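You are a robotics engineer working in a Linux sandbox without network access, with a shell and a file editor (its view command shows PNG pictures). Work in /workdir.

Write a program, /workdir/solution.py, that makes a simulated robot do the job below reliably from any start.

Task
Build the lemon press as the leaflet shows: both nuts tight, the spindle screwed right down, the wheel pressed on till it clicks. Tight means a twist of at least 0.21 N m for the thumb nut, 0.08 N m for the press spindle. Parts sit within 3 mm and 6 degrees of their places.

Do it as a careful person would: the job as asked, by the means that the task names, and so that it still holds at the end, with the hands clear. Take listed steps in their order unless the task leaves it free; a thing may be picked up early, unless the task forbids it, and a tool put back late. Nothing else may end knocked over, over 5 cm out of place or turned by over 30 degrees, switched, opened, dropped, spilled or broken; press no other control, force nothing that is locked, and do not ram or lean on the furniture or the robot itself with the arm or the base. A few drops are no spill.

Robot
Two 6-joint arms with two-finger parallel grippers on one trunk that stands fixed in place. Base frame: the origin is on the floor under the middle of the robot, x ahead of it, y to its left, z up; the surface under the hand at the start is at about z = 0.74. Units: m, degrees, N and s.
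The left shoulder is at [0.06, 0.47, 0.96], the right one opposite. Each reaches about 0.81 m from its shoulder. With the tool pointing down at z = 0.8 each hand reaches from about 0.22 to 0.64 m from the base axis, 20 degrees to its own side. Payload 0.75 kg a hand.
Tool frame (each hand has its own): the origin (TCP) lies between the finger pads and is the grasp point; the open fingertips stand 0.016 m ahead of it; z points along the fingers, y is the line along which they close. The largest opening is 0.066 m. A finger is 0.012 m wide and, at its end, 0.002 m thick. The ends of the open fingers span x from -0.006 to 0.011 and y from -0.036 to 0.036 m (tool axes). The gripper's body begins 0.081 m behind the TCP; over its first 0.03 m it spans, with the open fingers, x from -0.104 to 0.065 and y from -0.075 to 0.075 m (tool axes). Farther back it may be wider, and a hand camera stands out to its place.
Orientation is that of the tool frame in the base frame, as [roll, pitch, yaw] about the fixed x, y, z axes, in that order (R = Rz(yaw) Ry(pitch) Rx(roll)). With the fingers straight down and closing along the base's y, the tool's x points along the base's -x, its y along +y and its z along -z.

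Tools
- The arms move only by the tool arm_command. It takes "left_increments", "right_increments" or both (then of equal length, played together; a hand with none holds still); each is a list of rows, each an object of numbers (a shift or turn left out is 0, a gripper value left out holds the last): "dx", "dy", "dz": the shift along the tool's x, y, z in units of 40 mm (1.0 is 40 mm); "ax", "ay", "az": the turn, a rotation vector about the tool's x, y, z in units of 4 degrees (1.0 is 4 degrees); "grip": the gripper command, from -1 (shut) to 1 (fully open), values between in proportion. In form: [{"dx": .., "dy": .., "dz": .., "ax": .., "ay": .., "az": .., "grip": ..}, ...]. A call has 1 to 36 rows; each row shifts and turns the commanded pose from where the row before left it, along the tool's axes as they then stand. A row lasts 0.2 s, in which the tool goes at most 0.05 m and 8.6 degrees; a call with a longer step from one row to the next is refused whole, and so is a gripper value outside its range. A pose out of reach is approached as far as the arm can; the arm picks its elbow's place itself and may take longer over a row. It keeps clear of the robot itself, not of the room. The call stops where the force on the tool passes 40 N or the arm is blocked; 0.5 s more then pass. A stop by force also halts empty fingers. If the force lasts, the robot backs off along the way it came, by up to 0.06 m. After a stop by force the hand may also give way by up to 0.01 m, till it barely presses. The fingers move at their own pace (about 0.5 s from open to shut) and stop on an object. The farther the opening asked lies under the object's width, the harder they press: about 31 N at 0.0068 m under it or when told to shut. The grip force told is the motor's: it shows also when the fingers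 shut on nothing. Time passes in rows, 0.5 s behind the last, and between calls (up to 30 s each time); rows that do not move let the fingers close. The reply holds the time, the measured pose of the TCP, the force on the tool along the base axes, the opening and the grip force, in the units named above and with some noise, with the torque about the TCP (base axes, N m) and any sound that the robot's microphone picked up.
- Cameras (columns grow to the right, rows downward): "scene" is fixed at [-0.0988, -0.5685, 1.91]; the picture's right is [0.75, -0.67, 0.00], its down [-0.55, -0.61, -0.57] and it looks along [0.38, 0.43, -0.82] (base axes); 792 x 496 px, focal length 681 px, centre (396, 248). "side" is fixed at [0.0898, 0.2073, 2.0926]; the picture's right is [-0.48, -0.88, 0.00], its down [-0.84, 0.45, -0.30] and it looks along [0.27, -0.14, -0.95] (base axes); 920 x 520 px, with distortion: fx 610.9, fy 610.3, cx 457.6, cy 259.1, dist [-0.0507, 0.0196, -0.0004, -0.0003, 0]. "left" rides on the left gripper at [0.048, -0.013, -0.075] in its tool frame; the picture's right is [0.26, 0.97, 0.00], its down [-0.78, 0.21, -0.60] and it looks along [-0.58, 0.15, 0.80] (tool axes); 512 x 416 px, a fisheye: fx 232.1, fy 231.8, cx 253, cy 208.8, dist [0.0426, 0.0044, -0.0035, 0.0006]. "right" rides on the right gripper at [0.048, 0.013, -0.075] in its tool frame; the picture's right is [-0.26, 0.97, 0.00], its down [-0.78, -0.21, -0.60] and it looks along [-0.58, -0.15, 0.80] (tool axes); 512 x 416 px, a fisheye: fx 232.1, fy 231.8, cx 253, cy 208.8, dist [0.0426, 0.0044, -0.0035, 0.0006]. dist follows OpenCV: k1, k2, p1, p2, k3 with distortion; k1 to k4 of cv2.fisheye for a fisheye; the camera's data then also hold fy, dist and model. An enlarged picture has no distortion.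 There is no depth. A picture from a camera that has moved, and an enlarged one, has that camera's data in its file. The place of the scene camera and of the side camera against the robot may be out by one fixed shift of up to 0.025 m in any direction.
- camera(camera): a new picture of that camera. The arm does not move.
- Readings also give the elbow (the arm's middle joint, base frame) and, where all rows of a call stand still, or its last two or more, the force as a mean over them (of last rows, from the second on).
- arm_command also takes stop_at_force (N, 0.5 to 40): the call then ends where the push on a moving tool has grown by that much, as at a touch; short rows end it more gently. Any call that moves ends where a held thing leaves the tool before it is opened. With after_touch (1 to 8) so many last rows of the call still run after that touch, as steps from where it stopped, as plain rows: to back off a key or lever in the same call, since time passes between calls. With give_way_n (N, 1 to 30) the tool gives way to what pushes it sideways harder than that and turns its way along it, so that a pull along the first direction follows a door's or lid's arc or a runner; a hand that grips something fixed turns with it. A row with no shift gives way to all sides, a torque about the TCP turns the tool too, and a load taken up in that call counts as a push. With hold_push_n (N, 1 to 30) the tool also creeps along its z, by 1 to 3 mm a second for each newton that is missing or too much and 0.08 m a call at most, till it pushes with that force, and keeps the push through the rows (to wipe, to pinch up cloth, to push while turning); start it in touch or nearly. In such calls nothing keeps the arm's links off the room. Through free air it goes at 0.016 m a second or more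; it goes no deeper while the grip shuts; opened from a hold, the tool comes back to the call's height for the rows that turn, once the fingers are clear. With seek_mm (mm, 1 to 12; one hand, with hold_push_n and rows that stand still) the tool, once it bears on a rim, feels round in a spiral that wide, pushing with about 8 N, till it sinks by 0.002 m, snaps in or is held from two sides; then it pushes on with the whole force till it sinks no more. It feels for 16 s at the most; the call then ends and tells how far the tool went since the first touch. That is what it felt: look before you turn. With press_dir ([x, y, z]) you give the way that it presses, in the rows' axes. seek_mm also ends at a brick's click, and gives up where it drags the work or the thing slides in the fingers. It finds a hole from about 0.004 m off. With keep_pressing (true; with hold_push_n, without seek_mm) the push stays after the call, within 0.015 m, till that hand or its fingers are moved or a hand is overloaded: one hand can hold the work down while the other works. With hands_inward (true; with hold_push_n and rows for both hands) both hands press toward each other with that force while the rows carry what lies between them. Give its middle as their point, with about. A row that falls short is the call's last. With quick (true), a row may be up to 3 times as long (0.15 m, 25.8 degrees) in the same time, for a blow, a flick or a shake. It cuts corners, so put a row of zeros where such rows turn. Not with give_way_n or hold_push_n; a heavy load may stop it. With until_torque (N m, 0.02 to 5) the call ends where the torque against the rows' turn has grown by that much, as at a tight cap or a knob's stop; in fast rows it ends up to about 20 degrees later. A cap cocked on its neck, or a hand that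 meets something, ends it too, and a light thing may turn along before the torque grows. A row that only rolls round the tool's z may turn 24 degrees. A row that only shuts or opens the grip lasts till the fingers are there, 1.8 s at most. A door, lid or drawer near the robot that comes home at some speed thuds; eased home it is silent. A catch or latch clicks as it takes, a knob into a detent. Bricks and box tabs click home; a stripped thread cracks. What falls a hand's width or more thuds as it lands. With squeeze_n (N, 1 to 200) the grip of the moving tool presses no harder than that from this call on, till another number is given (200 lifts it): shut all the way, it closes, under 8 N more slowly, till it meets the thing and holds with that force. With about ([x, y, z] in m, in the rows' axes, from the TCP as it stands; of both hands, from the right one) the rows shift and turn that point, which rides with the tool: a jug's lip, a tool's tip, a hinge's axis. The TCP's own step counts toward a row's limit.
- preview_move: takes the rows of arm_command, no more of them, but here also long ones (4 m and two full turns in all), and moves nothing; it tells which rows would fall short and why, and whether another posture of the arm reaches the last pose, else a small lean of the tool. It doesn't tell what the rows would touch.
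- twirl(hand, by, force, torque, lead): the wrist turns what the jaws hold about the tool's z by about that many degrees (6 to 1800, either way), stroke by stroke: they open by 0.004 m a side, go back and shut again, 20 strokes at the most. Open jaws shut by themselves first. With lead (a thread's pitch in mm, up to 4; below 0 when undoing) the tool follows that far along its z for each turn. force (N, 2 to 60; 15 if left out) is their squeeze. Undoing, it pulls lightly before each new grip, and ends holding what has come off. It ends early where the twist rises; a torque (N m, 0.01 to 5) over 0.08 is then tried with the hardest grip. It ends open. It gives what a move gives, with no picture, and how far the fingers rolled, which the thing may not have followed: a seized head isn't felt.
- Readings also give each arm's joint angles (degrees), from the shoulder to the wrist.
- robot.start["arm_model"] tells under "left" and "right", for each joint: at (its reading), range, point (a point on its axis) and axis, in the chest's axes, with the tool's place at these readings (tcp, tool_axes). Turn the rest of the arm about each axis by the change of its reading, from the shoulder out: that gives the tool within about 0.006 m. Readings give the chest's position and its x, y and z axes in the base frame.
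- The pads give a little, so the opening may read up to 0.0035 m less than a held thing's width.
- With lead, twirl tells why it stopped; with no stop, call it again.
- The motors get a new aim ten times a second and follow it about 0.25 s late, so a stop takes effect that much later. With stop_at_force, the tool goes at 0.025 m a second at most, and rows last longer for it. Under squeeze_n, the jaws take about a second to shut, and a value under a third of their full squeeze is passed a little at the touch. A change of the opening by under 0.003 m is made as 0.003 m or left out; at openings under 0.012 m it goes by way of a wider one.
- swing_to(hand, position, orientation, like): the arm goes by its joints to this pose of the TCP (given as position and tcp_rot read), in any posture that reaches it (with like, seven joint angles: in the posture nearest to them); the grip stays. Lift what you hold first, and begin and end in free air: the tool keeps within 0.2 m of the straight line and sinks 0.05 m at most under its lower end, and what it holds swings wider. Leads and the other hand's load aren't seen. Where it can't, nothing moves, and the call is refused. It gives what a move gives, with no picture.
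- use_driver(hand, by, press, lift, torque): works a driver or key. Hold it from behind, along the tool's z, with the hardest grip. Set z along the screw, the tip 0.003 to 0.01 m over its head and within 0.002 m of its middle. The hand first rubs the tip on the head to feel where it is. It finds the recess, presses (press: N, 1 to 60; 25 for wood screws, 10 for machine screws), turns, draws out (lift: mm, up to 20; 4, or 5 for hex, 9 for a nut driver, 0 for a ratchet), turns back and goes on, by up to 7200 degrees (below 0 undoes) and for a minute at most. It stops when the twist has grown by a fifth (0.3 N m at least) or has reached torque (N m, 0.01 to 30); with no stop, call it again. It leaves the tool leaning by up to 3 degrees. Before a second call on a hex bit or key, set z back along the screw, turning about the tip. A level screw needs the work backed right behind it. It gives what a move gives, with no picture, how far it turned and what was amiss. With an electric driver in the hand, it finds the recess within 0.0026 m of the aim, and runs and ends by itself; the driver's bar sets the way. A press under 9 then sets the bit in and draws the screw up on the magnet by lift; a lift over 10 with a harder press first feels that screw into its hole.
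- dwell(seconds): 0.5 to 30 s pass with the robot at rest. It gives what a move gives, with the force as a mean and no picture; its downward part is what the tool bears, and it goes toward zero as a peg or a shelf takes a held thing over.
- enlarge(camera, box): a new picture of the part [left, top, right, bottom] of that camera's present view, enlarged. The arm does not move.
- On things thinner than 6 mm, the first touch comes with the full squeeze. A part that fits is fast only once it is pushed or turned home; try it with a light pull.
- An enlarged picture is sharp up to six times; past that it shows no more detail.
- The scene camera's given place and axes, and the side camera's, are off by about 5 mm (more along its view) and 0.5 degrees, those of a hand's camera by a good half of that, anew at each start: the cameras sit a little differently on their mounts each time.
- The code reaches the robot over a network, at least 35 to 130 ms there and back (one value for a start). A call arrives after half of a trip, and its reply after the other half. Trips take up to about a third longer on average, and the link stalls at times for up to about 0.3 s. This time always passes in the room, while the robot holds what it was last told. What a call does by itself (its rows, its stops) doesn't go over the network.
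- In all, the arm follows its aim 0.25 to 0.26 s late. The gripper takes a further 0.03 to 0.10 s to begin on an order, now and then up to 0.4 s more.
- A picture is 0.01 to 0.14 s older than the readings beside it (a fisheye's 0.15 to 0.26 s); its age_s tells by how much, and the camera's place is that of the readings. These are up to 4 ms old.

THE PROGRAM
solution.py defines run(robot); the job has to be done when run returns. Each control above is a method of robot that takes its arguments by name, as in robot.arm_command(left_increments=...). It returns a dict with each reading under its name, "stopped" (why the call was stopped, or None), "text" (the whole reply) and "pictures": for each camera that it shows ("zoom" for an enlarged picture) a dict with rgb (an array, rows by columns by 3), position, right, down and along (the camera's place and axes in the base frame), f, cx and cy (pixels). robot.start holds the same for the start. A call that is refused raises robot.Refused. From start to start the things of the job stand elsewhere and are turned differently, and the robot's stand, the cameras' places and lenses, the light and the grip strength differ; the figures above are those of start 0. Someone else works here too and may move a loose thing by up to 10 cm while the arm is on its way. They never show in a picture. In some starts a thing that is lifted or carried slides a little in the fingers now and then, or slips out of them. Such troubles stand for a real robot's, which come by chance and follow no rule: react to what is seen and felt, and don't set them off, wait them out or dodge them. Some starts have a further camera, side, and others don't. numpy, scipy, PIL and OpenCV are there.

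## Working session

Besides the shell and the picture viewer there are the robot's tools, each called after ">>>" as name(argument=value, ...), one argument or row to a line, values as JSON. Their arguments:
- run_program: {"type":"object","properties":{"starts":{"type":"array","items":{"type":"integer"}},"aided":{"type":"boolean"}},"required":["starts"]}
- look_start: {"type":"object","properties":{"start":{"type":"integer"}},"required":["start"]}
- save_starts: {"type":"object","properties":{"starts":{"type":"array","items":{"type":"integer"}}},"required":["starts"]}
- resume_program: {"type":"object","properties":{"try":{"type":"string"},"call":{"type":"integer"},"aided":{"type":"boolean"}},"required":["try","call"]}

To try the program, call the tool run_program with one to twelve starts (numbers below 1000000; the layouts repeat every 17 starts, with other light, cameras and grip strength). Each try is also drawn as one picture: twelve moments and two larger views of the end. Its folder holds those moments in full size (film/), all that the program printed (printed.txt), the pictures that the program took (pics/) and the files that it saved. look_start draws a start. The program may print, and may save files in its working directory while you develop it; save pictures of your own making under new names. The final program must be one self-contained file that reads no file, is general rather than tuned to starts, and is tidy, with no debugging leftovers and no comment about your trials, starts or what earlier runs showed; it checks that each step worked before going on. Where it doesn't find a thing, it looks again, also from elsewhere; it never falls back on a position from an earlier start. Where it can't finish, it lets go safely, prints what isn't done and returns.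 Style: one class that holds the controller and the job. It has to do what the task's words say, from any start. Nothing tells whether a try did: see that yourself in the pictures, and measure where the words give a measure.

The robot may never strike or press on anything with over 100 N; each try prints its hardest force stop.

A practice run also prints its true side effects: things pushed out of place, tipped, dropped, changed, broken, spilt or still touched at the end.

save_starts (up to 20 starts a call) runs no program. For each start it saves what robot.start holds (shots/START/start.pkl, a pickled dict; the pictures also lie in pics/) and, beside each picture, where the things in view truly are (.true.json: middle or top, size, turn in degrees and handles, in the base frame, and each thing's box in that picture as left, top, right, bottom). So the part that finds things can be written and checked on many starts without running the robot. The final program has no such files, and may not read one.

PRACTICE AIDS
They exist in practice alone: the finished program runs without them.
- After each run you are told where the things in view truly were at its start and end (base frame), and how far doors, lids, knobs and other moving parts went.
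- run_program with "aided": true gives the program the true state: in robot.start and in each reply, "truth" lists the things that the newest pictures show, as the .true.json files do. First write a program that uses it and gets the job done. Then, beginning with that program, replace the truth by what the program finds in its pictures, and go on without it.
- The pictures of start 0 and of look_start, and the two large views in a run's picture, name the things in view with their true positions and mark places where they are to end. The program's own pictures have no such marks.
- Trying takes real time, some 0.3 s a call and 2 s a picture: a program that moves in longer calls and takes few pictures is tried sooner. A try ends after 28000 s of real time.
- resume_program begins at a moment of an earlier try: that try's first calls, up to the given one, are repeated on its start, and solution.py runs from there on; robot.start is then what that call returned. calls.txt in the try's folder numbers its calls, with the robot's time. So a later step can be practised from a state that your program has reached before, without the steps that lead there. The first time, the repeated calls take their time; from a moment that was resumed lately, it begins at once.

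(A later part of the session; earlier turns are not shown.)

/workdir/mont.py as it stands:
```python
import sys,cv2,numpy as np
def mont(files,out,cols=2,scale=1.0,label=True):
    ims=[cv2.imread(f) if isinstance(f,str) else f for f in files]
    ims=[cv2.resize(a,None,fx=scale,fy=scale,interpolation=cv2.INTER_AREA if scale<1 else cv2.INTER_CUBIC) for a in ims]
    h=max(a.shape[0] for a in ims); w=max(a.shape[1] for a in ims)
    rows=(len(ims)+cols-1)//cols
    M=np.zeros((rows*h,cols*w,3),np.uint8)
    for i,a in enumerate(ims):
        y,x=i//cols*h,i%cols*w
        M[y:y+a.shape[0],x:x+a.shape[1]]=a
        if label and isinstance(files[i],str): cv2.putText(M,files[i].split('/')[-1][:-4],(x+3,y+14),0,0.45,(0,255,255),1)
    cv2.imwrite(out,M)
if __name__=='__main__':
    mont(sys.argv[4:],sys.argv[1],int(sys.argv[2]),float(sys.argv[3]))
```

```bash
cd /workdir && cat src/60_handling.py
```

```text
    # ----------------------------------------------------------------------------------------------- handling

    def look(self, arm):
        arm.view = self.make_view(self.robot.camera(camera=arm.side)["pictures"][arm.side], arm.camera)
        return arm.view

    def confirm(self, view, body, *spreads):
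        """Looks for a body where it should be, allowing it more play only where that fits clearly better.
        True if it shows there in its colours."""
        recall = best = self.remember()
        needed = 0.55
        for spread in spreads or [np.zeros(6)]:
            self.loosen(body, spread)
            share = self.observe(view, body)
            if share > needed and self.resemblance(view, [body])[1] > max(0.15, 1.1 - share):
                best, needed = self.remember(), share + 0.13
            recall()
            if needed > 0.88:
                break
        best()
        return best is not recall

    def root_of(self, body):
        return body if body.parent is None or body.parent.kind == "arm" else self.root_of(body.parent)

    def sight(self, view, body):
        """True if a resting body, or what it stands in, shows about where it should be."""
        root = self.root_of(body)
        if root.parent is not None:
            return self.confirm(view, body, *SLIPS)
        nudge = FLAT * [1, 1, 0, 0, 0, 40 / root.shape.radius]
        found = self.confirm(view, root, 0.4 * nudge, 4 * nudge)
        return found if root is body else self.confirm(view, body)

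    def shows(self, arm, marks):
        """True if enough of one of the marks lies open to the arm's camera to tell where it is."""
        return any(len(self.edges(arm.view, mark.shape, invert(self.where(arm.camera)) @ self.where(mark),
                                  self.screens(arm.camera, mark))[0]) > 70 for mark in marks)

    def vantage(self, arm, hover, marks):
        """The pose nearest to a hover from which the marks show past the load."""
        points = self.obstacles(arm, self.other(arm))
        offsets = sorted(itertools.product((0, -45, 45, -90, 90), (0, -45, 45, -90, 90), (0, 45, 120, 160)), key=length)
        try:
            for offset in offsets:
                pose = shift(*offset) @ hover
                if self.effort(arm, [pose]) < np.inf and (not any(offset) or self.room(arm, pose, arm.opening, points, arm.held) > 8):
                    arm.joints = self.joints_for(arm, pose)
                    if self.shows(arm, marks):
                        return pose
        finally:
            arm.joints = self.latest.stances[BOTH.index(arm.side)][0]
        return hover

    def holds(self, arm, view):
        return arm.opening > arm.grasp.width - 7 and self.confirm(view, arm.held, *SLIPS)

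    @staticmethod
    def is_askew(arm):
        """True if the load has turned so far in the fingers that it has to be taken anew."""
        return angle_between(arm.held.pose[:3, 2], arm.grasp.pose[2, :3]) > (6 if arm.grasp.use == "twirl" else 20)

    def watch_load(self, arm, marks=()):
        """Looks how the load sits in the fingers and where the marks are that it is to meet."""
        view = self.look(arm)
        if not self.holds(arm, view):
            raise self.Trouble(f"the {arm.held.kind} is not in the fingers as it should be")
        if marks and not any([self.sight(view, marks[0])] + [self.confirm(view, mark) for mark in marks[1:]]) \
                and self.shows(arm, marks):
            self.lost = self.root_of(marks[0])
            raise self.Trouble(f"the {marks[0].kind} is not where it was")

    def close_in(self, arm, body, grasp):
        """Brings the open fingers round a body by sight and shuts them."""
        planned = self.where(body) @ grasp.pose
        self.travel(arm, planned @ shift(z=-STAND_OFF), grasp.opening)
        for distance in (STAND_OFF / 2, 0):
            if not self.sight(self.look(arm), body):
                self.lost = body
                raise self.Trouble(f"the {body.kind} is not where it was")
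            goal = self.where(body) @ grasp.pose
            if np.abs(twist_between(planned, goal)).max() > 9:
                raise self.Trouble(f"the {body.kind} has been moved")
            if not distance:
                self.settle(arm, goal @ shift(z=-STAND_OFF / 2), 2.5)
            self.slide(arm, goal @ shift(z=-distance - 1), 7, rest=1)
        self.settle(arm, goal, 0.9 if grasp.use == "twirl" else 1.2, height=0.6)
        self.set_grip(arm, 0)
        if abs(arm.opening + 1.5 - grasp.width) > 4:
            self.let_go(arm, grasp.opening)
            raise self.Trouble(f"the fingers missed the {body.kind}")

    def pick(self, arm, body, grasp):
        """Takes a body from where it rests, or from the other hand."""
        giver = self.other(arm)
        if giver.held is not body:
            self.park(giver)
        self.close_in(arm, body, grasp)
        along = twist_between(self.where(arm), self.where(body) @ grasp.pose) * [1, 0, 1, 0, 1, 0]
        self.put(body, arm, pose_of(along) @ invert(grasp.pose), [0.5, 0.25, 0.5, 1.5, 0.7, 0.7], kept=[1, 0, 1, 0, 1, 0])
        arm.held, arm.grasp = body, grasp
        if giver.held is body:
            self.let_go(giver, giver.grasp.opening + 10)
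            self.park(giver)
        else:
            self.slide(arm, shift(z=body.rise) @ self.where(arm), 6, rest=1)
        self.watch_load(arm)

    def let_go(self, arm, opening):
        arm.held, arm.aim_known = None, False
        self.set_grip(arm, opening)
        self.slide(arm, self.where(arm) @ shift(z=-STAND_OFF), 9, rest=1)

    def other(self, arm):
        return self.arms["right" if arm.side == "left" else "left"]

    def lower(self, arm, pose, speed=4.0):
        """Goes down to a pose in short stages, pressing a little if need be, and tells how far above it the tool stays."""
        distance = self.where(arm)[2, 3] - pose[2, 3]
        for height in np.linspace(distance, 0, int(max(distance, 0) / 18) + 2)[1:]:
            stage = shift(z=height) @ pose
            self.slide(arm, stage, speed)
            lag = self.where(arm)[2, 3] - stage[2, 3]
            if lag > (5 if height else 2):
                self.play([(arm, [arm.aim + (self.line(arm, stage, stage, 1)[0] - arm.joints) * min(1, 6 / lag)])])
                if self.where(arm)[2, 3] > stage[2, 3] + 5:
                    break
        return self.where(arm)[2, 3] - pose[2, 3]

    def above(self, arm, goal, seat, height):
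        """The tool's pose that holds its load at a height over its seat."""
        return self.where(goal.parent) @ shift(z=height) @ seat @ invert(arm.held.pose)

    def line_up(self, arm, goal, seat, aside=(0, 0)):
        """Brings the load's foot by sight to just over where it enters."""
        for _ in range(3):
            self.slide(arm, self.above(arm, goal, seat, goal.entry + 7), 6, rest=1)
            before = self.above(arm, goal, seat, 0)
            self.watch_load(arm, goal.marks)
            if np.abs(twist_between(before, self.above(arm, goal, seat, 0))).max() < 2.5:
                break
        foot = place_points(arm.held.pose @ invert(seat), (seat @ shift(*arm.held.shape.middle))[:3, 3] * [1, 1, 0]
                            + UP * place_points(seat, arm.held.shape.corners)[:, 2].min())
        self.settle(arm, shift(*aside) @ self.above(arm, goal, seat, goal.entry + 3), 0.7, foot,
                    arm.held.shape.half[0] * (arm.held.kind not in ROUND))

    def enter(self, arm, goal, seat):
        """Starts the load into its seat, trying a little aside where it bears on a rim or gives way in the fingers."""
        depth = min(goal.lead_in, goal.entry - goal.drop)
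        for aside in itertools.islice(goal.pecks, len(PECKS)):
            self.line_up(arm, goal, seat, aside)
            if goal.parent and self.is_askew(arm):
                self.back_out(arm, goal, seat, "has turned in the fingers")
            lag = self.lower(arm, shift(*aside) @ self.above(arm, goal, seat, goal.entry - depth))
            if depth < 4:
                return
            if lag < 0.5 * depth:
                self.watch_load(arm)
                load = invert(self.where(goal.parent)) @ self.where(arm.held)
                if place_points(load - seat, arm.held.shape.corners)[:, 2].max() < goal.entry - depth + goal.slack:
                    return
        self.back_out(arm, goal, seat, "does not go in")

    def back_out(self, arm, goal, seat, complaint):
        """Lifts a load that is stuck straight out of its seat, and raises Trouble."""
        load = invert(self.where(goal.parent)) @ self.where(arm.held)
        rise = goal.entry + HOVER - place_points(load - seat, arm.held.shape.corners)[:, 2].min()
        self.slide(arm, shift(z=rise) @ self.where(arm), 7)
        raise self.Trouble(f"the {arm.held.kind} {complaint}")

    def put_in(self, arm, goal, seat):
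        """Lowers the load into its seat and lets go."""
        body = arm.held
        self.enter(arm, goal, seat)
        if self.lower(arm, self.above(arm, goal, seat, goal.drop - 1.5), 6) > 4.5:
            self.back_out(arm, goal, seat, "sticks on its way in")
        self.release(arm, goal, seat)
        self.check_seat(arm, body, goal)

    def release(self, arm, goal, seat):
        self.put(arm.held, goal.parent, seat, goal.play, kept=FLAT * (goal.parent is None))
        arm.held.rise = max(RISE, goal.entry + 10)
        self.let_go(arm, arm.grasp.width + 2 * RELEASE)

    @staticmethod
    def seated(body, goal):
        """True if the belief has the body in its seat."""
        if goal.parent is None or body.parent is not goal.parent or goal.loose:
            return False
        offset = place_points(body.pose, body.shape.middle) - place_points(goal.seat, body.shape.middle)
        offset[2] -= np.clip(offset[2], 0, goal.thread)
        turns = [twist_between(goal.seat @ alike, body.pose)[3:] * [1, 1, body.kind not in ROUND] for alike in goal.alike]
        return length(offset) < 2.2 + goal.play[0] and length(np.array(turns)).min() < 5

    def check_seat(self, arm, body, goal):
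        """Raises Trouble unless the body shows in its seat."""
        view = self.look(arm)
        for mark in goal.marks:
            self.confirm(view, mark)
        recall = self.remember()
        if not (self.confirm(view, body, *SEAT_DOUBTS) if goal.parent else self.sight(view, body)):
            self.lost = body
            raise self.Trouble(f"the {body.kind} is not where it was put")
        if goal.parent:
            if not self.seated(body, goal):
                raise self.Trouble(f"the {body.kind} is not seated")
            recall()
            self.confirm(view, body)

    @staticmethod
    def goal_for(body, parent, seat, **details):
        """Where a body is to go. Heights are counted from the seat: at the entry it meets its counterpart, at the drop
        it is let go, at the thread it begins to screw. It goes freely by the lead-in at least, and has caught on
        something if a corner stays behind by more than the slack. The play tells how loosely it sits. The marks are
        looked at on the way in. A push fit is loose until it has snapped in."""
        return Record(**{**dict(parent=parent, seat=seat, alike=ALIKE[body.kind], entry=0.0, drop=0.0, thread=0.0,
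                                lead_in=7.0, slack=5.5, play=FLAT * [0.4, 0.4, 0, 0, 0, 0.5], marks=[], loose=False,
                                sides=BOTH, uses=("carry", "twirl"), pecks=itertools.cycle(PECKS), finish=None), **details})

    def set_aside(self, body, goal, keep_clear=()):
        """Moves a body to a free spot on the table from where one grasp takes it to its goal, if it has one."""
        holders = [arm for arm in self.arms.values() if arm.held is body]
        for sides in (goal.sides, BOTH, *([side] for side in BOTH)):
            for pose in self.free_poses(body, sides, keep_clear):
                stop = self.goal_for(body, None, pose, uses=("carry", "twirl", "shift"), sides=[arm.side for arm in holders] or BOTH)
                if self.plan(body, self.where(body), stop) and (goal.seat is None or self.plan(body, pose, goal, fresh=True)):
                    return self.carry(body, stop)
        for arm in holders:
            self.lost = body
            self.put_down(arm)
        raise self.Trouble(f"no hand can take the {body.kind} where it belongs")

    def fetch(self, body, goal):
        """Takes a body and holds it over its goal; gives the arm and the seat."""
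        if self.is_missing(body):
            self.lost = self.root_of(body)
            raise self.Trouble(f"the {self.lost.kind} has not been found")
        plan = self.plan(body, self.where(body), goal)
        if plan is None:
            self.set_aside(body, goal)
            plan = self.plan(body, self.where(body), goal)
        if plan and plan.arm.held is not body:
            self.pick(plan.arm, body, plan.grasp)
            plan = self.plan(body, self.where(body), goal)
        if plan is None:
            raise self.Trouble(f"the {body.kind} cannot be taken to its place from where it is")
        arm, seat = plan.arm, plan.seat
        if goal.parent:
            body.places = [(goal.parent, seat)] + [place for place in body.places if place[0] is not goal.parent]
        self.park(self.other(arm))
        hover = self.above(arm, goal, seat, goal.entry + HOVER)
        vantage = self.vantage(arm, hover, goal.marks) if goal.marks else hover
        self.travel(arm, vantage)
        self.watch_load(arm, goal.marks)
        moved = self.above(arm, goal, seat, goal.entry + HOVER)
        if np.abs(twist_between(vantage, moved)).max() > 8:
            self.travel(arm, moved)
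        return arm, seat

    def carry(self, body, goal):
        if not self.seated(body, goal):
            arm, seat = self.fetch(body, goal)
            (goal.finish or self.put_in)(arm, goal, seat)

    def persist(self, action, *arguments):
        """Tries an action until it works, and between tries sorts out what has gone wrong."""
        for tries_left in range(8, -1, -1):
            try:
                return action(*arguments)
            except self.Trouble:
                if not tries_left:
                    raise
            self.recover()

    def put_down(self, arm):
        """Lowers whatever the fingers hold onto a free part of the table until it touches, and lets go."""
        body, tool = arm.held, self.where(arm)
        height = length(place_points(body.pose, body.shape.corners)).max() + 10
        for spot in self.free_poses(body, [arm.side], ()):
            for pose in (shift(*spot[:3, 3] - self.where(body)[:3, 3]) @ tool, leaning(arm.side, spot[:3, 3])):
                steps = [shift(z=TABLE + z - pose[2, 3]) @ pose for z in np.arange(height, 20, -5)]
                if self.effort(arm, steps) < np.inf and self.room(arm, steps[-1], WIDEST, self.obstacles(arm), grazing=True) > 3:
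                    self.travel(arm, steps[0])
                    any(self.lower(arm, step) > 3.5 for step in steps)
                    self.put(body, None, self.where(body), np.zeros(6))
                    return self.let_go(arm, min(WIDEST, arm.opening + 20))
        raise self.Trouble(f"there is no room to put the {body.kind} down")

    def recover(self):
        """Frees a hand whose load is gone or askew, and searches for what is missing."""
        for arm in self.arms.values():
            if arm.held and not self.holds(arm, self.look(arm)):
                self.lost = arm.held
                if arm.opening > 0.2:
                    self.put_down(arm)
                else:
                    self.put(self.lost, None, self.where(self.lost), np.zeros(6))
                    arm.held = None
        if self.lost:
            self.search(self.lost)
            self.lost = None
```

```bash
cd /workdir && export OMP_NUM_THREADS=1 && python3 show.py 021_start53 35 41 52 60 556 566 586 638 -c 130,100,380,330 -s 1.9 -n 4
```

```text
(no output)
```

View /workdir/v/a.png

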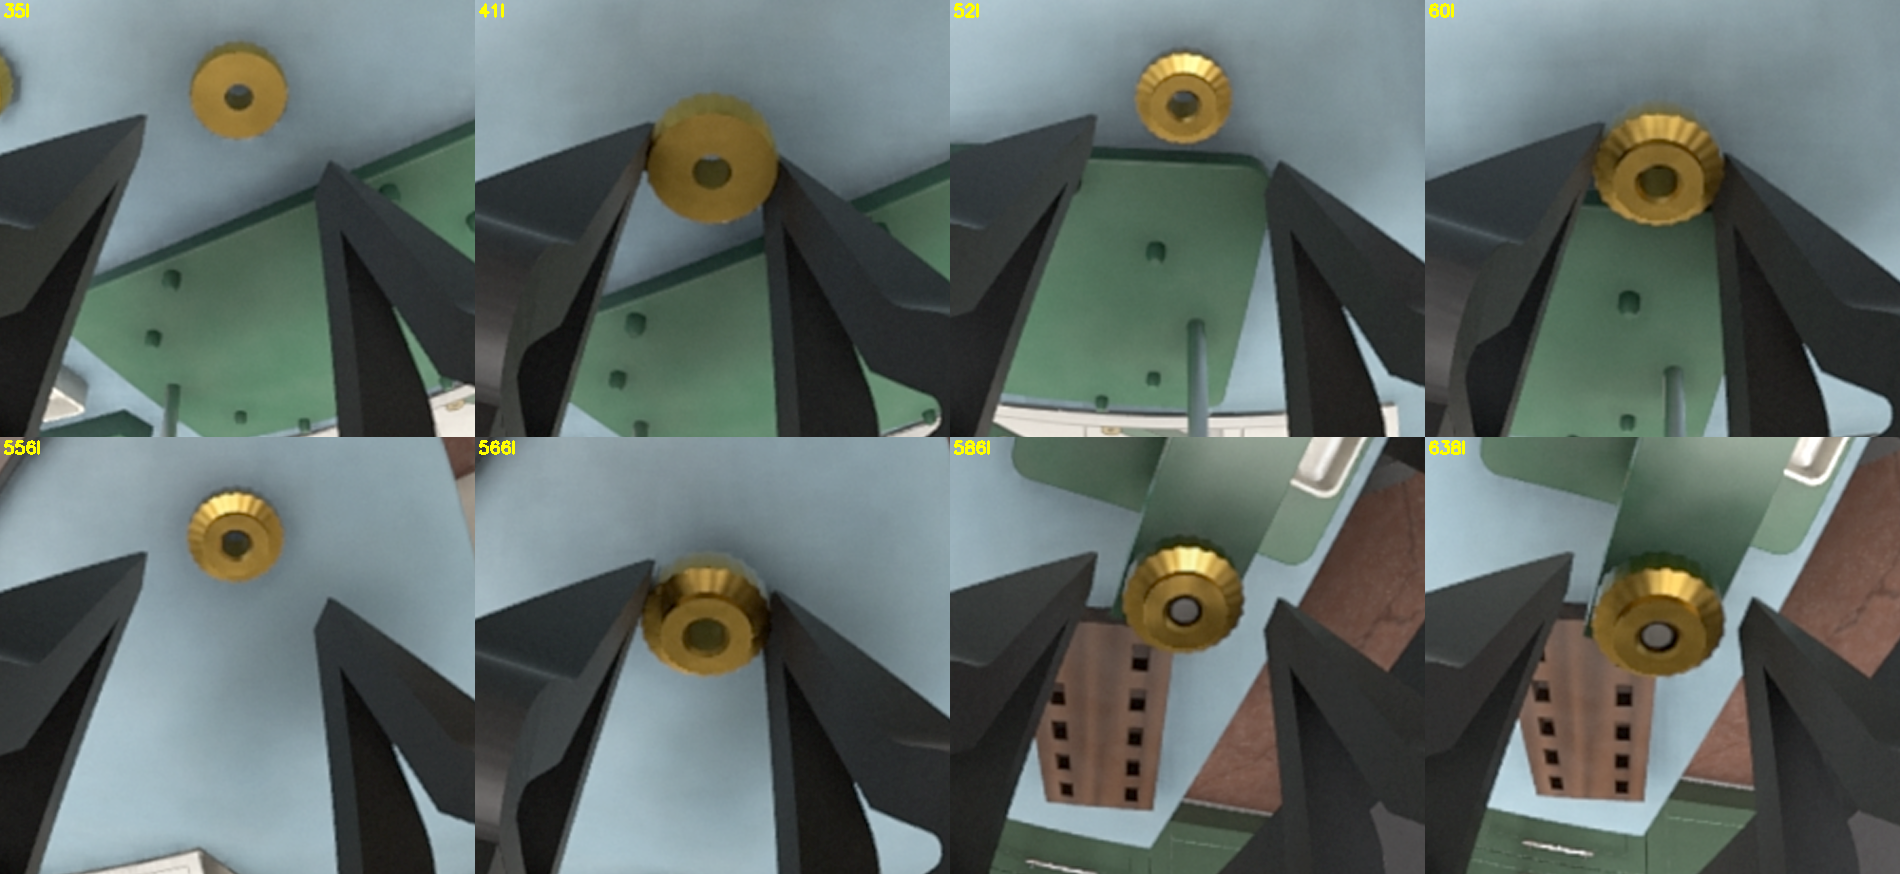

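```bash
cd /workdir; cat src/20_shapes.py src/25_grasps.py
```

```text
# ------------------------------------------------------------------------------------------------------ shapes
# A shape has edges (points with tangents), convex solids that hide what lies behind them, and a skin of coloured
# surface points. An edge with a radius is the axis of a round bar, and stands for its outline on one side.

PLATE_TOP, ROD_OFFSET, ROD_TOP = 11.8, 93.0, 137.0
PAN_FLOOR, BOSS_TOP, POCKET_RADIUS = 3.0, 15.0, 40.1
STAVE_LENGTH, TUBE_LENGTH, BEAM_HEIGHT, NUT_HEIGHT, HOOP_HEIGHT, RAM_HEIGHT = 64.0, 92.0, 20.0, 12.0, 15.0, 68.0
THREAD_LENGTH, COLLAR_HEIGHT, STUB_TOP, WHEEL_HEIGHT = 46.0, 14.0, 26.0, 23.9
TIP_X, TIP_Z, FINGER_SLOPE, WIDEST = 3.5, 15.1, 0.104, 66.0
MOST_FACES = 18


def new_shape():
    return Record(points=[], tangents=[], radii=[], solids=[])


def circle(radius, centre=(0, 0), corners=72):
    angles = (np.arange(corners) + 0.5) * 2 * np.pi / corners
    return np.c_[np.cos(angles), np.sin(angles)] * radius + centre


def rectangle(half_x, half_y, centre=(0, 0), rounding=0.0, corners=24):
    arcs = circle(1.0, corners=corners if rounding else 4)
    return np.sign(arcs) * [half_x - rounding, half_y - rounding] + arcs * rounding + centre


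def turned(outline, angle):
    return np.asarray(outline, float) @ turn("z", angle)[:2, :2].T


def at_height(outline, z):
    return np.c_[outline, np.full(len(outline), z)]


def add_edge(shape, corners, spacing, radius=0.0):
    """Samples a chain of straight lines evenly."""
    corners = np.asarray(corners, float)
    steps = np.diff(corners, axis=0)
    along = np.r_[0, np.cumsum(length(steps))]
    count = max(1, round(along[-1] / spacing))
    marks = (np.arange(count) + 0.5) * along[-1] / count
    piece = np.searchsorted(along, marks) - 1
    shape.radii += [radius] * count
    shape.tangents.append(unit(steps[piece]))
    shape.points.append(corners[piece] + unit(steps[piece]) * (marks - along[piece])[:, None])


def add_rim(shape, outline, z, spacing, radius=0.0):
    add_edge(shape, at_height(np.vstack([outline, outline[:1]]), z), spacing, radius)


def add_uprights(shape, outline, bottom, top, spacing):
    for x, y in outline:
        add_edge(shape, [(x, y, bottom), (x, y, top)], spacing)


def add_prism(shape, outline, bottom, top, colour):
    shape.solids.append((np.vstack([at_height(outline, bottom), at_height(outline, top)]), colour))


def add_cylinder(shape, radius, bottom, top, colour, centre=(0, 0), spacing=None):
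    add_prism(shape, circle(radius, centre, 16), bottom, top, colour)
    for side in (-1, 1) if spacing else ():
        add_edge(shape, [(*centre, bottom), (*centre, top)], spacing, side * radius)


def add_ring(shape, inner, outer, bottom, top, colour, pieces=16):
    inside, outside = circle(inner / np.cos(np.pi / pieces), corners=pieces), circle(outer, corners=pieces)
    for k in range(pieces):
        add_prism(shape, [inside[k - 1], outside[k - 1], outside[k], inside[k]], bottom, top, colour)


def depth_in(planes, points):
    """How far each point lies inside each solid (points by solids); negative outside."""
    heights = points @ planes[..., :3].reshape(-1, 3).T + planes[..., 3].ravel()
    return -heights.reshape(len(points), *planes.shape[:2]).max(axis=2)


def finish(shape, spacing=4.0):
    """Turns the lists into arrays, the solids into their faces' planes, and samples the skin."""
    shape.points, shape.tangents = (np.vstack(rows + [np.zeros((0, 3))]) for rows in (shape.points, shape.tangents))
    shape.radii = np.reshape(shape.radii, (-1, 1))
    planes, skin, colours = [], [], []
    for corners, colour in shape.solids:
        hull = ConvexHull(corners)
        faces = np.unique(hull.equations.round(4) + 0.0, axis=0)
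        planes.append(np.resize(faces, (MOST_FACES, 4)))
        for face in faces:
            flat = corners[np.abs(corners @ face[:3] + face[3]) < 0.05]
            middle = flat.mean(axis=0)
            axes = np.linalg.svd(flat - middle)[2][:2]
            reach = np.abs((flat - middle) @ axes.T).max(axis=0)
            ticks = [((np.arange(n) + 0.5) / n * 2 - 1) * r for r, n in zip(reach, np.ceil(2 * reach / spacing))]
            grid = middle + np.array(list(itertools.product(*ticks))) @ axes
            grid = grid[depth_in(faces[None], grid)[:, 0] > -0.1]
            skin.append(np.c_[grid, np.tile(face[:3], (len(grid), 1))])
            colours += [colour] * len(grid)
    shape.planes, skin = np.array(planes), np.vstack(skin)
    outer = depth_in(shape.planes, skin[:, :3] + 0.3 * skin[:, 3:]).max(axis=1) < 0
    shape.skin, shape.normals, shape.colours = skin[outer, :3], skin[outer, 3:], np.array(colours)[outer]
    shape.corners = np.vstack([corners for corners, _ in shape.solids])
    shape.middle = (shape.corners.min(axis=0) + shape.corners.max(axis=0)) / 2
    shape.half = shape.corners.max(axis=0) - shape.middle
    shape.radius = length(shape.corners - shape.middle).max()
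    return shape


def base_shape():
    shape = new_shape()
    add_rim(shape, rectangle(114.5, 82.5, rounding=11.6), 11.5, 8)
    add_rim(shape, rectangle(115, 83, rounding=12), 1.0, 12)
    add_prism(shape, rectangle(115, 83, rounding=12, corners=12), 0, 11.5, "green")
    for peg in np.vstack([rectangle(45, 74.5), rectangle(74.5, 45)]):
        add_cylinder(shape, 3.8, 11.5, 16.5, "green", peg, 2.5)
        add_rim(shape, circle(3.8, peg), 12, 4)
    for x in (-ROD_OFFSET, ROD_OFFSET):
        add_cylinder(shape, 3.95, 11.5, ROD_TOP - 1, "steel", (x, 0), 5)
        add_rim(shape, circle(3, (x, 0)), ROD_TOP, 2)
    return finish(shape)


def pan_shape():
    shape = new_shape()
    add_rim(shape, rectangle(69.7, 69.7, rounding=9.7), 19.5, 7)
    add_rim(shape, rectangle(70, 70, rounding=10), 0.7, 10)
    add_rim(shape, rectangle(67.7, 67.7, rounding=7.7), 19.5, 10)
    add_prism(shape, rectangle(70, 70, rounding=10, corners=12), 0, PAN_FLOOR, "cream")
    add_cylinder(shape, 35, 0, BOSS_TOP, "cream")
    for angle in range(0, 360, 90):
        add_prism(shape, turned(rectangle(1.2, 63, (68.8, 0)), angle), 0, 19.7, "cream")
    add_prism(shape, rectangle(11.9, 13, (0, -83)), 0, PAN_FLOOR, "cream")
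    for side in (-1, 1):
        add_prism(shape, rectangle(1.25, 13, (side * 10.65, -83)), 0, 15, "cream")
        add_edge(shape, [(side * 11.9, -72, 15), (side * 11.9, -96, 15)], 4)
    add_edge(shape, [(-11.9, -72, 0.3), (-11.9, -96, 0.3), (11.9, -96, 0.3), (11.9, -72, 0.3)], 4)
    for angle in range(90, 450, 36):
        wall = turned(rectangle(1.2, 7.8, (46.4, 0)), angle)
        wedge = np.vstack([turned([(35.3, 9.6), (44.7, 9.6)], angle), turned([(44.7, -9.6), (35.3, -9.6)], angle + 36)])
        for outline in (wall, wedge):
            add_prism(shape, outline, 0, BOSS_TOP, "cream")
            add_rim(shape, outline, BOSS_TOP, 4)
        add_edge(shape, at_height(turned([(35, -7.5), (35, 7.5)], angle), BOSS_TOP), 4)
    return finish(shape)


def rack_shape():
    shape = new_shape()
    outline = rectangle(90, 45)
    add_rim(shape, outline, 19, 6)
    add_rim(shape, outline, 0, 8)
    add_uprights(shape, outline, 1, 18, 6)
    add_prism(shape, outline, 0, 19, "brown")
    for slot in RACK_SLOTS:
        add_rim(shape, rectangle(10.25, 5.9, slot[:2, 3]), 19, 8)
    return finish(shape)


def stave_shape():
    shape = new_shape()
    add_uprights(shape, rectangle(8.9, 4.4), 3, STAVE_LENGTH - 3, 4)
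    for z, end in ((2.3, 0.0), (STAVE_LENGTH - 2.3, STAVE_LENGTH)):
        add_rim(shape, rectangle(9.05, 4.55), z, 2)
        add_rim(shape, rectangle(7.5, 3.0), end, 2)
    shape.solids.append((np.vstack([at_height(rectangle(8.8, 4.3), z) for z in (2.3, STAVE_LENGTH - 2.3)]
                                   + [at_height(rectangle(7.5, 3.0), z) for z in (0, STAVE_LENGTH)]), "wood"))
    return finish(shape, 3)


def hoop_shape():
    shape = new_shape()
    for radius, z in ((49.05, HOOP_HEIGHT), (37.3, HOOP_HEIGHT - 0.3), (37.25, 12.1), (49.2, -0.5), (46.8, 0.5)):
        add_rim(shape, circle(radius), z, 5)
    add_ring(shape, 37.3, 49.3, 12, HOOP_HEIGHT, "steel", 24)
    add_ring(shape, 46.7, 49.3, 0, 12, "steel", 24)
    return finish(shape)


def ram_shape():
    shape = new_shape()
    add_rim(shape, circle(33.95), 12.9, 4)
    add_rim(shape, circle(34.05), 0.7, 4)
    add_rim(shape, circle(13.85), RAM_HEIGHT - 0.35, 3)
    add_cylinder(shape, 34, 0, 13, "wood", spacing=4)
    add_cylinder(shape, 14, 13, RAM_HEIGHT - 3, "wood", spacing=4)
    add_cylinder(shape, 14, RAM_HEIGHT - 3, RAM_HEIGHT, "steel")
    return finish(shape)


def stand_shape():
    shape = new_shape()
    for outline, top in ((rectangle(52.5, 30, (5, 0)), 6), (rectangle(22.5, 30, (80, 0)), 24)):
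        add_rim(shape, outline, top, 5)
        add_prism(shape, outline, 0, top, "brown")
    add_rim(shape, rectangle(75, 30, (27.5, 0)), 0, 6)
    add_rim(shape, circle(7.5, (80, 0)), 24, 3)
    return finish(shape)


def tube_shape():
    shape = new_shape()
    add_cylinder(shape, 9, 0, TUBE_LENGTH, "steel", spacing=4)
    for radius, z in itertools.product((9, 4.4), (0, TUBE_LENGTH)):
        add_rim(shape, circle(radius), z, 2)
    return finish(shape)


def beam_shape():
    shape = new_shape()
    outline = rectangle(108, 15)
    add_prism(shape, outline, 0, BEAM_HEIGHT, "green")
    add_uprights(shape, outline, 1, BEAM_HEIGHT - 1, 4)
    for z in (0, BEAM_HEIGHT):
        add_rim(shape, outline, z, 4)
        for x, radius in ((-ROD_OFFSET, 4.6), (0, 6.6), (ROD_OFFSET, 4.6)):
            add_rim(shape, circle(radius, (x, 0)), z, 2)
    return finish(shape)


def nut_shape():
    shape = new_shape()
    add_cylinder(shape, 15, 1.3, NUT_HEIGHT - 1.3, "brass", spacing=2.5)
    add_cylinder(shape, 14, 0, NUT_HEIGHT, "gleaming brass")
    for radius, z, spacing in ((14.95, 1.4, 2.5), (14.35, NUT_HEIGHT - 0.5, 2.5), (4.3, NUT_HEIGHT - 0.5, 1.5)):
        add_rim(shape, circle(radius), z, spacing)
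    return finish(shape)


def spindle_shape():
    """Its origin lies under the collar, its z points to the stub."""
    shape = new_shape()
    add_cylinder(shape, 14, 0, COLLAR_HEIGHT, "brass", spacing=2)
    add_cylinder(shape, 5, COLLAR_HEIGHT, STUB_TOP, "steel", spacing=2)
    add_cylinder(shape, 6, 3 - THREAD_LENGTH, 0, "steel", spacing=2)
    add_cylinder(shape, 3.5, -THREAD_LENGTH, 0, "steel")
    for radius, z in ((13.7, 0.5), (13.5, COLLAR_HEIGHT - 0.1), (4.6, STUB_TOP), (3.2, 0.4 - THREAD_LENGTH)):
        add_rim(shape, circle(radius), z, 2)
    return finish(shape, 3)


def wheel_shape():
    shape = new_shape()
    add_cylinder(shape, 12, 0, WHEEL_HEIGHT, "red", spacing=2.5)
    add_ring(shape, 33.8, 41.4, 1.4, 9.8, "red", 24)
    add_rim(shape, circle(37.8), 7.4, 3, 4.2)
    for radius, z, spacing in ((11.8, WHEEL_HEIGHT, 2.5), (11.7, -0.3, 3), (34.05, 9.8, 4), (33.4, 1.3, 4), (41.7, 1.3, 4)):
        add_rim(shape, circle(radius), z, spacing)
    return finish(shape)


def finger_shape(side):
    """A finger on the tool's positive or negative y, with the jaws shut."""
    def inner(x, z):
        return x, side * FINGER_SLOPE * (TIP_Z - z), z

    def outer(x, z):
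        return x, side * min(1.6 + 0.455 * (TIP_Z - z), 27), z

    shape = new_shape()
    blade = [(-1.45, TIP_Z), (8.5, TIP_Z), (18.6, -36), (-19.9, -36)]
    knuckle = [(18.6, -36), (28, -45), (29, -53), (22, -62), (-22, -62), (-27, -55), (-19.9, -36)]
    for outline in (blade, knuckle, rectangle(20, 7, (0, -68))):
        shape.solids.append((np.array([face(x, z) for x, z in outline for face in (inner, outer)]), "dark"))
    add_edge(shape, [outer(16.4, -25), outer(8.5, TIP_Z)], 1.5)
    add_edge(shape, [inner(*blade[3]), inner(*blade[0]), inner(*blade[1])], 1.5)
    return finish(shape)


def palm_shape(side):
    """The rail, the motor, the hand camera and the bracket behind the fingers."""
    shape = new_shape()
    for outline, front, back in ((rectangle(20, 75), -74, -101), (rectangle(32, 27, (-9, 0)), -89, -215),
                                 (rectangle(23, 13, (43, 13 * side)), -68, -93),
                                 (rectangle(40, 23, (-78, 0)), -95, -143)):
        add_prism(shape, outline, back, front, "dark")
    return finish(shape, 8)


RACK_SLOTS = [shift(34 * k, y, 5) for y in (-26, 26) for k in range(-2, 3)]
STAND_SLOTS = [shift(x, 0, 6) for x in (-27.5, 27.5)]

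ROUND = ("hoop", "ram", "tube", "nut", "spindle", "wheel")

# The ways in which each thing can rest on the table, each with the turn after which it looks the same.
UPRIGHT = np.eye(4)
RESTINGS = {"base": [(turn("z", -180), 180)], "pan": [(UPRIGHT, 360)], "rack": [(UPRIGHT, 180)], "stand": [(UPRIGHT, 360)],
            "hoop": [(UPRIGHT, 0)], "nut": [(UPRIGHT, 0)], "wheel": [(UPRIGHT, 0)], "beam": [(UPRIGHT, 180)],
            "ram": [(UPRIGHT, 0), (shift(z=36.4) @ turn("y", 110), 360)],
            "spindle": [(shift(z=13.8) @ turn("y", 80.5), 360)],
            "stave": [(UPRIGHT, 180), (shift(0, 32, 4.4) @ turn("x", 90), 180), (shift(-32, 0, 8.9) @ turn("y", 90), 180)],
            "tube": [(UPRIGHT, 0), (shift(-46, 0, 9) @ turn("y", 90), 180)]}

# The looks of each material: mean and spread of log(red / green), log(blue / green) and log(green), less the table's.
COLOURS = {"table": [((0, 0, -0.05), (0.04, 0.04, 0.3))],
           "green": [((-0.17, -0.29, -0.45), (0.13, 0.08, 0.35))],
           "brown": [((0.42, -0.2, -0.85), (0.12, 0.09, 0.35))],
           "wood": [((0.46, -0.42, -0.55), (0.14, 0.11, 0.5))],
           "cream": [((0.2, -0.14, 0.25), (0.07, 0.08, 0.25))],
           "steel": [((0.13, -0.08, -0.35), (0.09, 0.075, 0.55)), ((0.06, -0.04, -0.85), (0.07, 0.06, 0.25))],
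           "brass": [((0.33, -0.8, -0.4), (0.13, 0.27, 0.7)), ((0.22, -0.4, -0.7), (0.09, 0.15, 0.4))],
           "gleaming brass": [((0.33, -0.8, -0.4), (0.13, 0.27, 0.7)), ((0.19, -0.3, 0.45), (0.07, 0.22, 0.2))],
           "red": [((1.0, -0.17, -0.85), (0.28, 0.18, 0.45))]}

# ------------------------------------------------------------------------------------------------------ grasps

ALL_ROUND, LEANS, STEEP = range(0, 360, 15), range(-45, 46, 15), (-15, 0, 15)


def pinches(point, azimuths, tilts, width, bite, gap=7.0, use="carry", cost=0.0, frame=UPRIGHT):
    """Grasps of a point in a thing's axes. The jaws close across the azimuth, the fingers lean about that line
    by the tilt, and their tips reach past the point by the bite. A thing to be twirled lies on the tool's axis."""
    back = shift(0 if use == "twirl" else -3, 0, bite - TIP_Z)
    return [Record(pose=frame @ shift(*point) @ turn("z", azimuth) @ turn("y", 180 - tilt) @ back,
                   width=width, opening=width + 2 * gap, use=use, cost=cost) for azimuth in azimuths for tilt in tilts]


def wall_pinches(point, azimuths, tilts, width, bite, cost=0.0):
    """Grasps of a wall that runs round a thing's z, at a point turned by each azimuth."""
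    return [grasp for azimuth in azimuths for grasp in
            pinches(place_points(turn("z", azimuth), np.array(point)), (azimuth, azimuth + 180), tilts, width, bite, cost=cost)]


GRASPS = {
    "base": [grasp for x in (-ROD_OFFSET, ROD_OFFSET) for grasp in pinches((x, 0, 58), ALL_ROUND, LEANS, 8, 11, 9)],
    "pan": (wall_pinches((0, 68.8, 12), (-90, 0, 90), LEANS, 2.5, 5)
            + [grasp for x in (-35, 35) for grasp in wall_pinches((x, 68.8, 12), (0, 90, 180, 270), LEANS, 2.5, 5, 1.0)]),
    "stave": [grasp for z in (8, STAVE_LENGTH - 8) for grasp in
              pinches((0, 0, z), (0, 180), ALL_ROUND, 9, 7) + pinches((0, 0, z), (90, 270), ALL_ROUND, 18, 2.5, use="shift")],
    "hoop": wall_pinches((0, 43.3, HOOP_HEIGHT - 1.5), ALL_ROUND, STEEP, 12, 5.5),
    "ram": (pinches((0, 0, RAM_HEIGHT - 12), ALL_ROUND, STEEP, 28, 7, 6)
            + pinches((0, 0, RAM_HEIGHT - 12), ALL_ROUND, range(30, 331, 15), 28, 7, 6, use="shift")),
    "tube": [grasp for z in (12, TUBE_LENGTH - 12) for grasp in pinches((0, 0, z), ALL_ROUND, ALL_ROUND, 18, 7)],
    "beam": pinches((0, 0, 12), (0, 180), LEANS, 30, 6),
    "nut": pinches((0, 0, 6), ALL_ROUND, [0], 30, 2.3, use="twirl") + pinches((0, 0, 7.5), ALL_ROUND, LEANS, 30, 2, use="shift"),
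    "spindle": (pinches((0, 0, 7), ALL_ROUND, [0], 28, 4.5, use="twirl")
                + pinches((0, 0, -22), ALL_ROUND, (-80, -90, -105), 12, 5.5, 6, use="offer")
                + pinches((0, 0, 7), ALL_ROUND, ALL_ROUND, 28, 4, 5, use="shift")
                + pinches((0, 0, 7), np.arange(0, 360, 7.5), np.arange(-135, -44, 7.5), 28, 1.5, 5, use="shift", cost=0.5)
                + pinches((0, 7, 0), (0, 180), ALL_ROUND, 14, -7.2, 5, use="shift", cost=0.5, frame=turn("x", 90))),
    "wheel": pinches((0, 0, 19), ALL_ROUND, STEEP, 24, 5.5) + pinches((0, 0, 19), ALL_ROUND, (-45, -30, 30, 45), 24, 5.5, use="shift"),
}

# The poses, in a thing's own axes, in which it looks and serves the same.
SPINS = [turn("z", angle) for angle in ALL_ROUND]
HALF_TURNS = [turn("z", 0), turn("z", 180)]
ALIKE = {"pan": [UPRIGHT], "hoop": SPINS, "ram": SPINS, "beam": HALF_TURNS, "nut": SPINS, "spindle": SPINS, "wheel": SPINS,
         "stave": HALF_TURNS + [pose @ shift(z=STAVE_LENGTH) @ turn("y", 180) for pose in HALF_TURNS],
         "tube": SPINS + [pose @ shift(z=TUBE_LENGTH) @ turn("y", 180) for pose in SPINS]}
```

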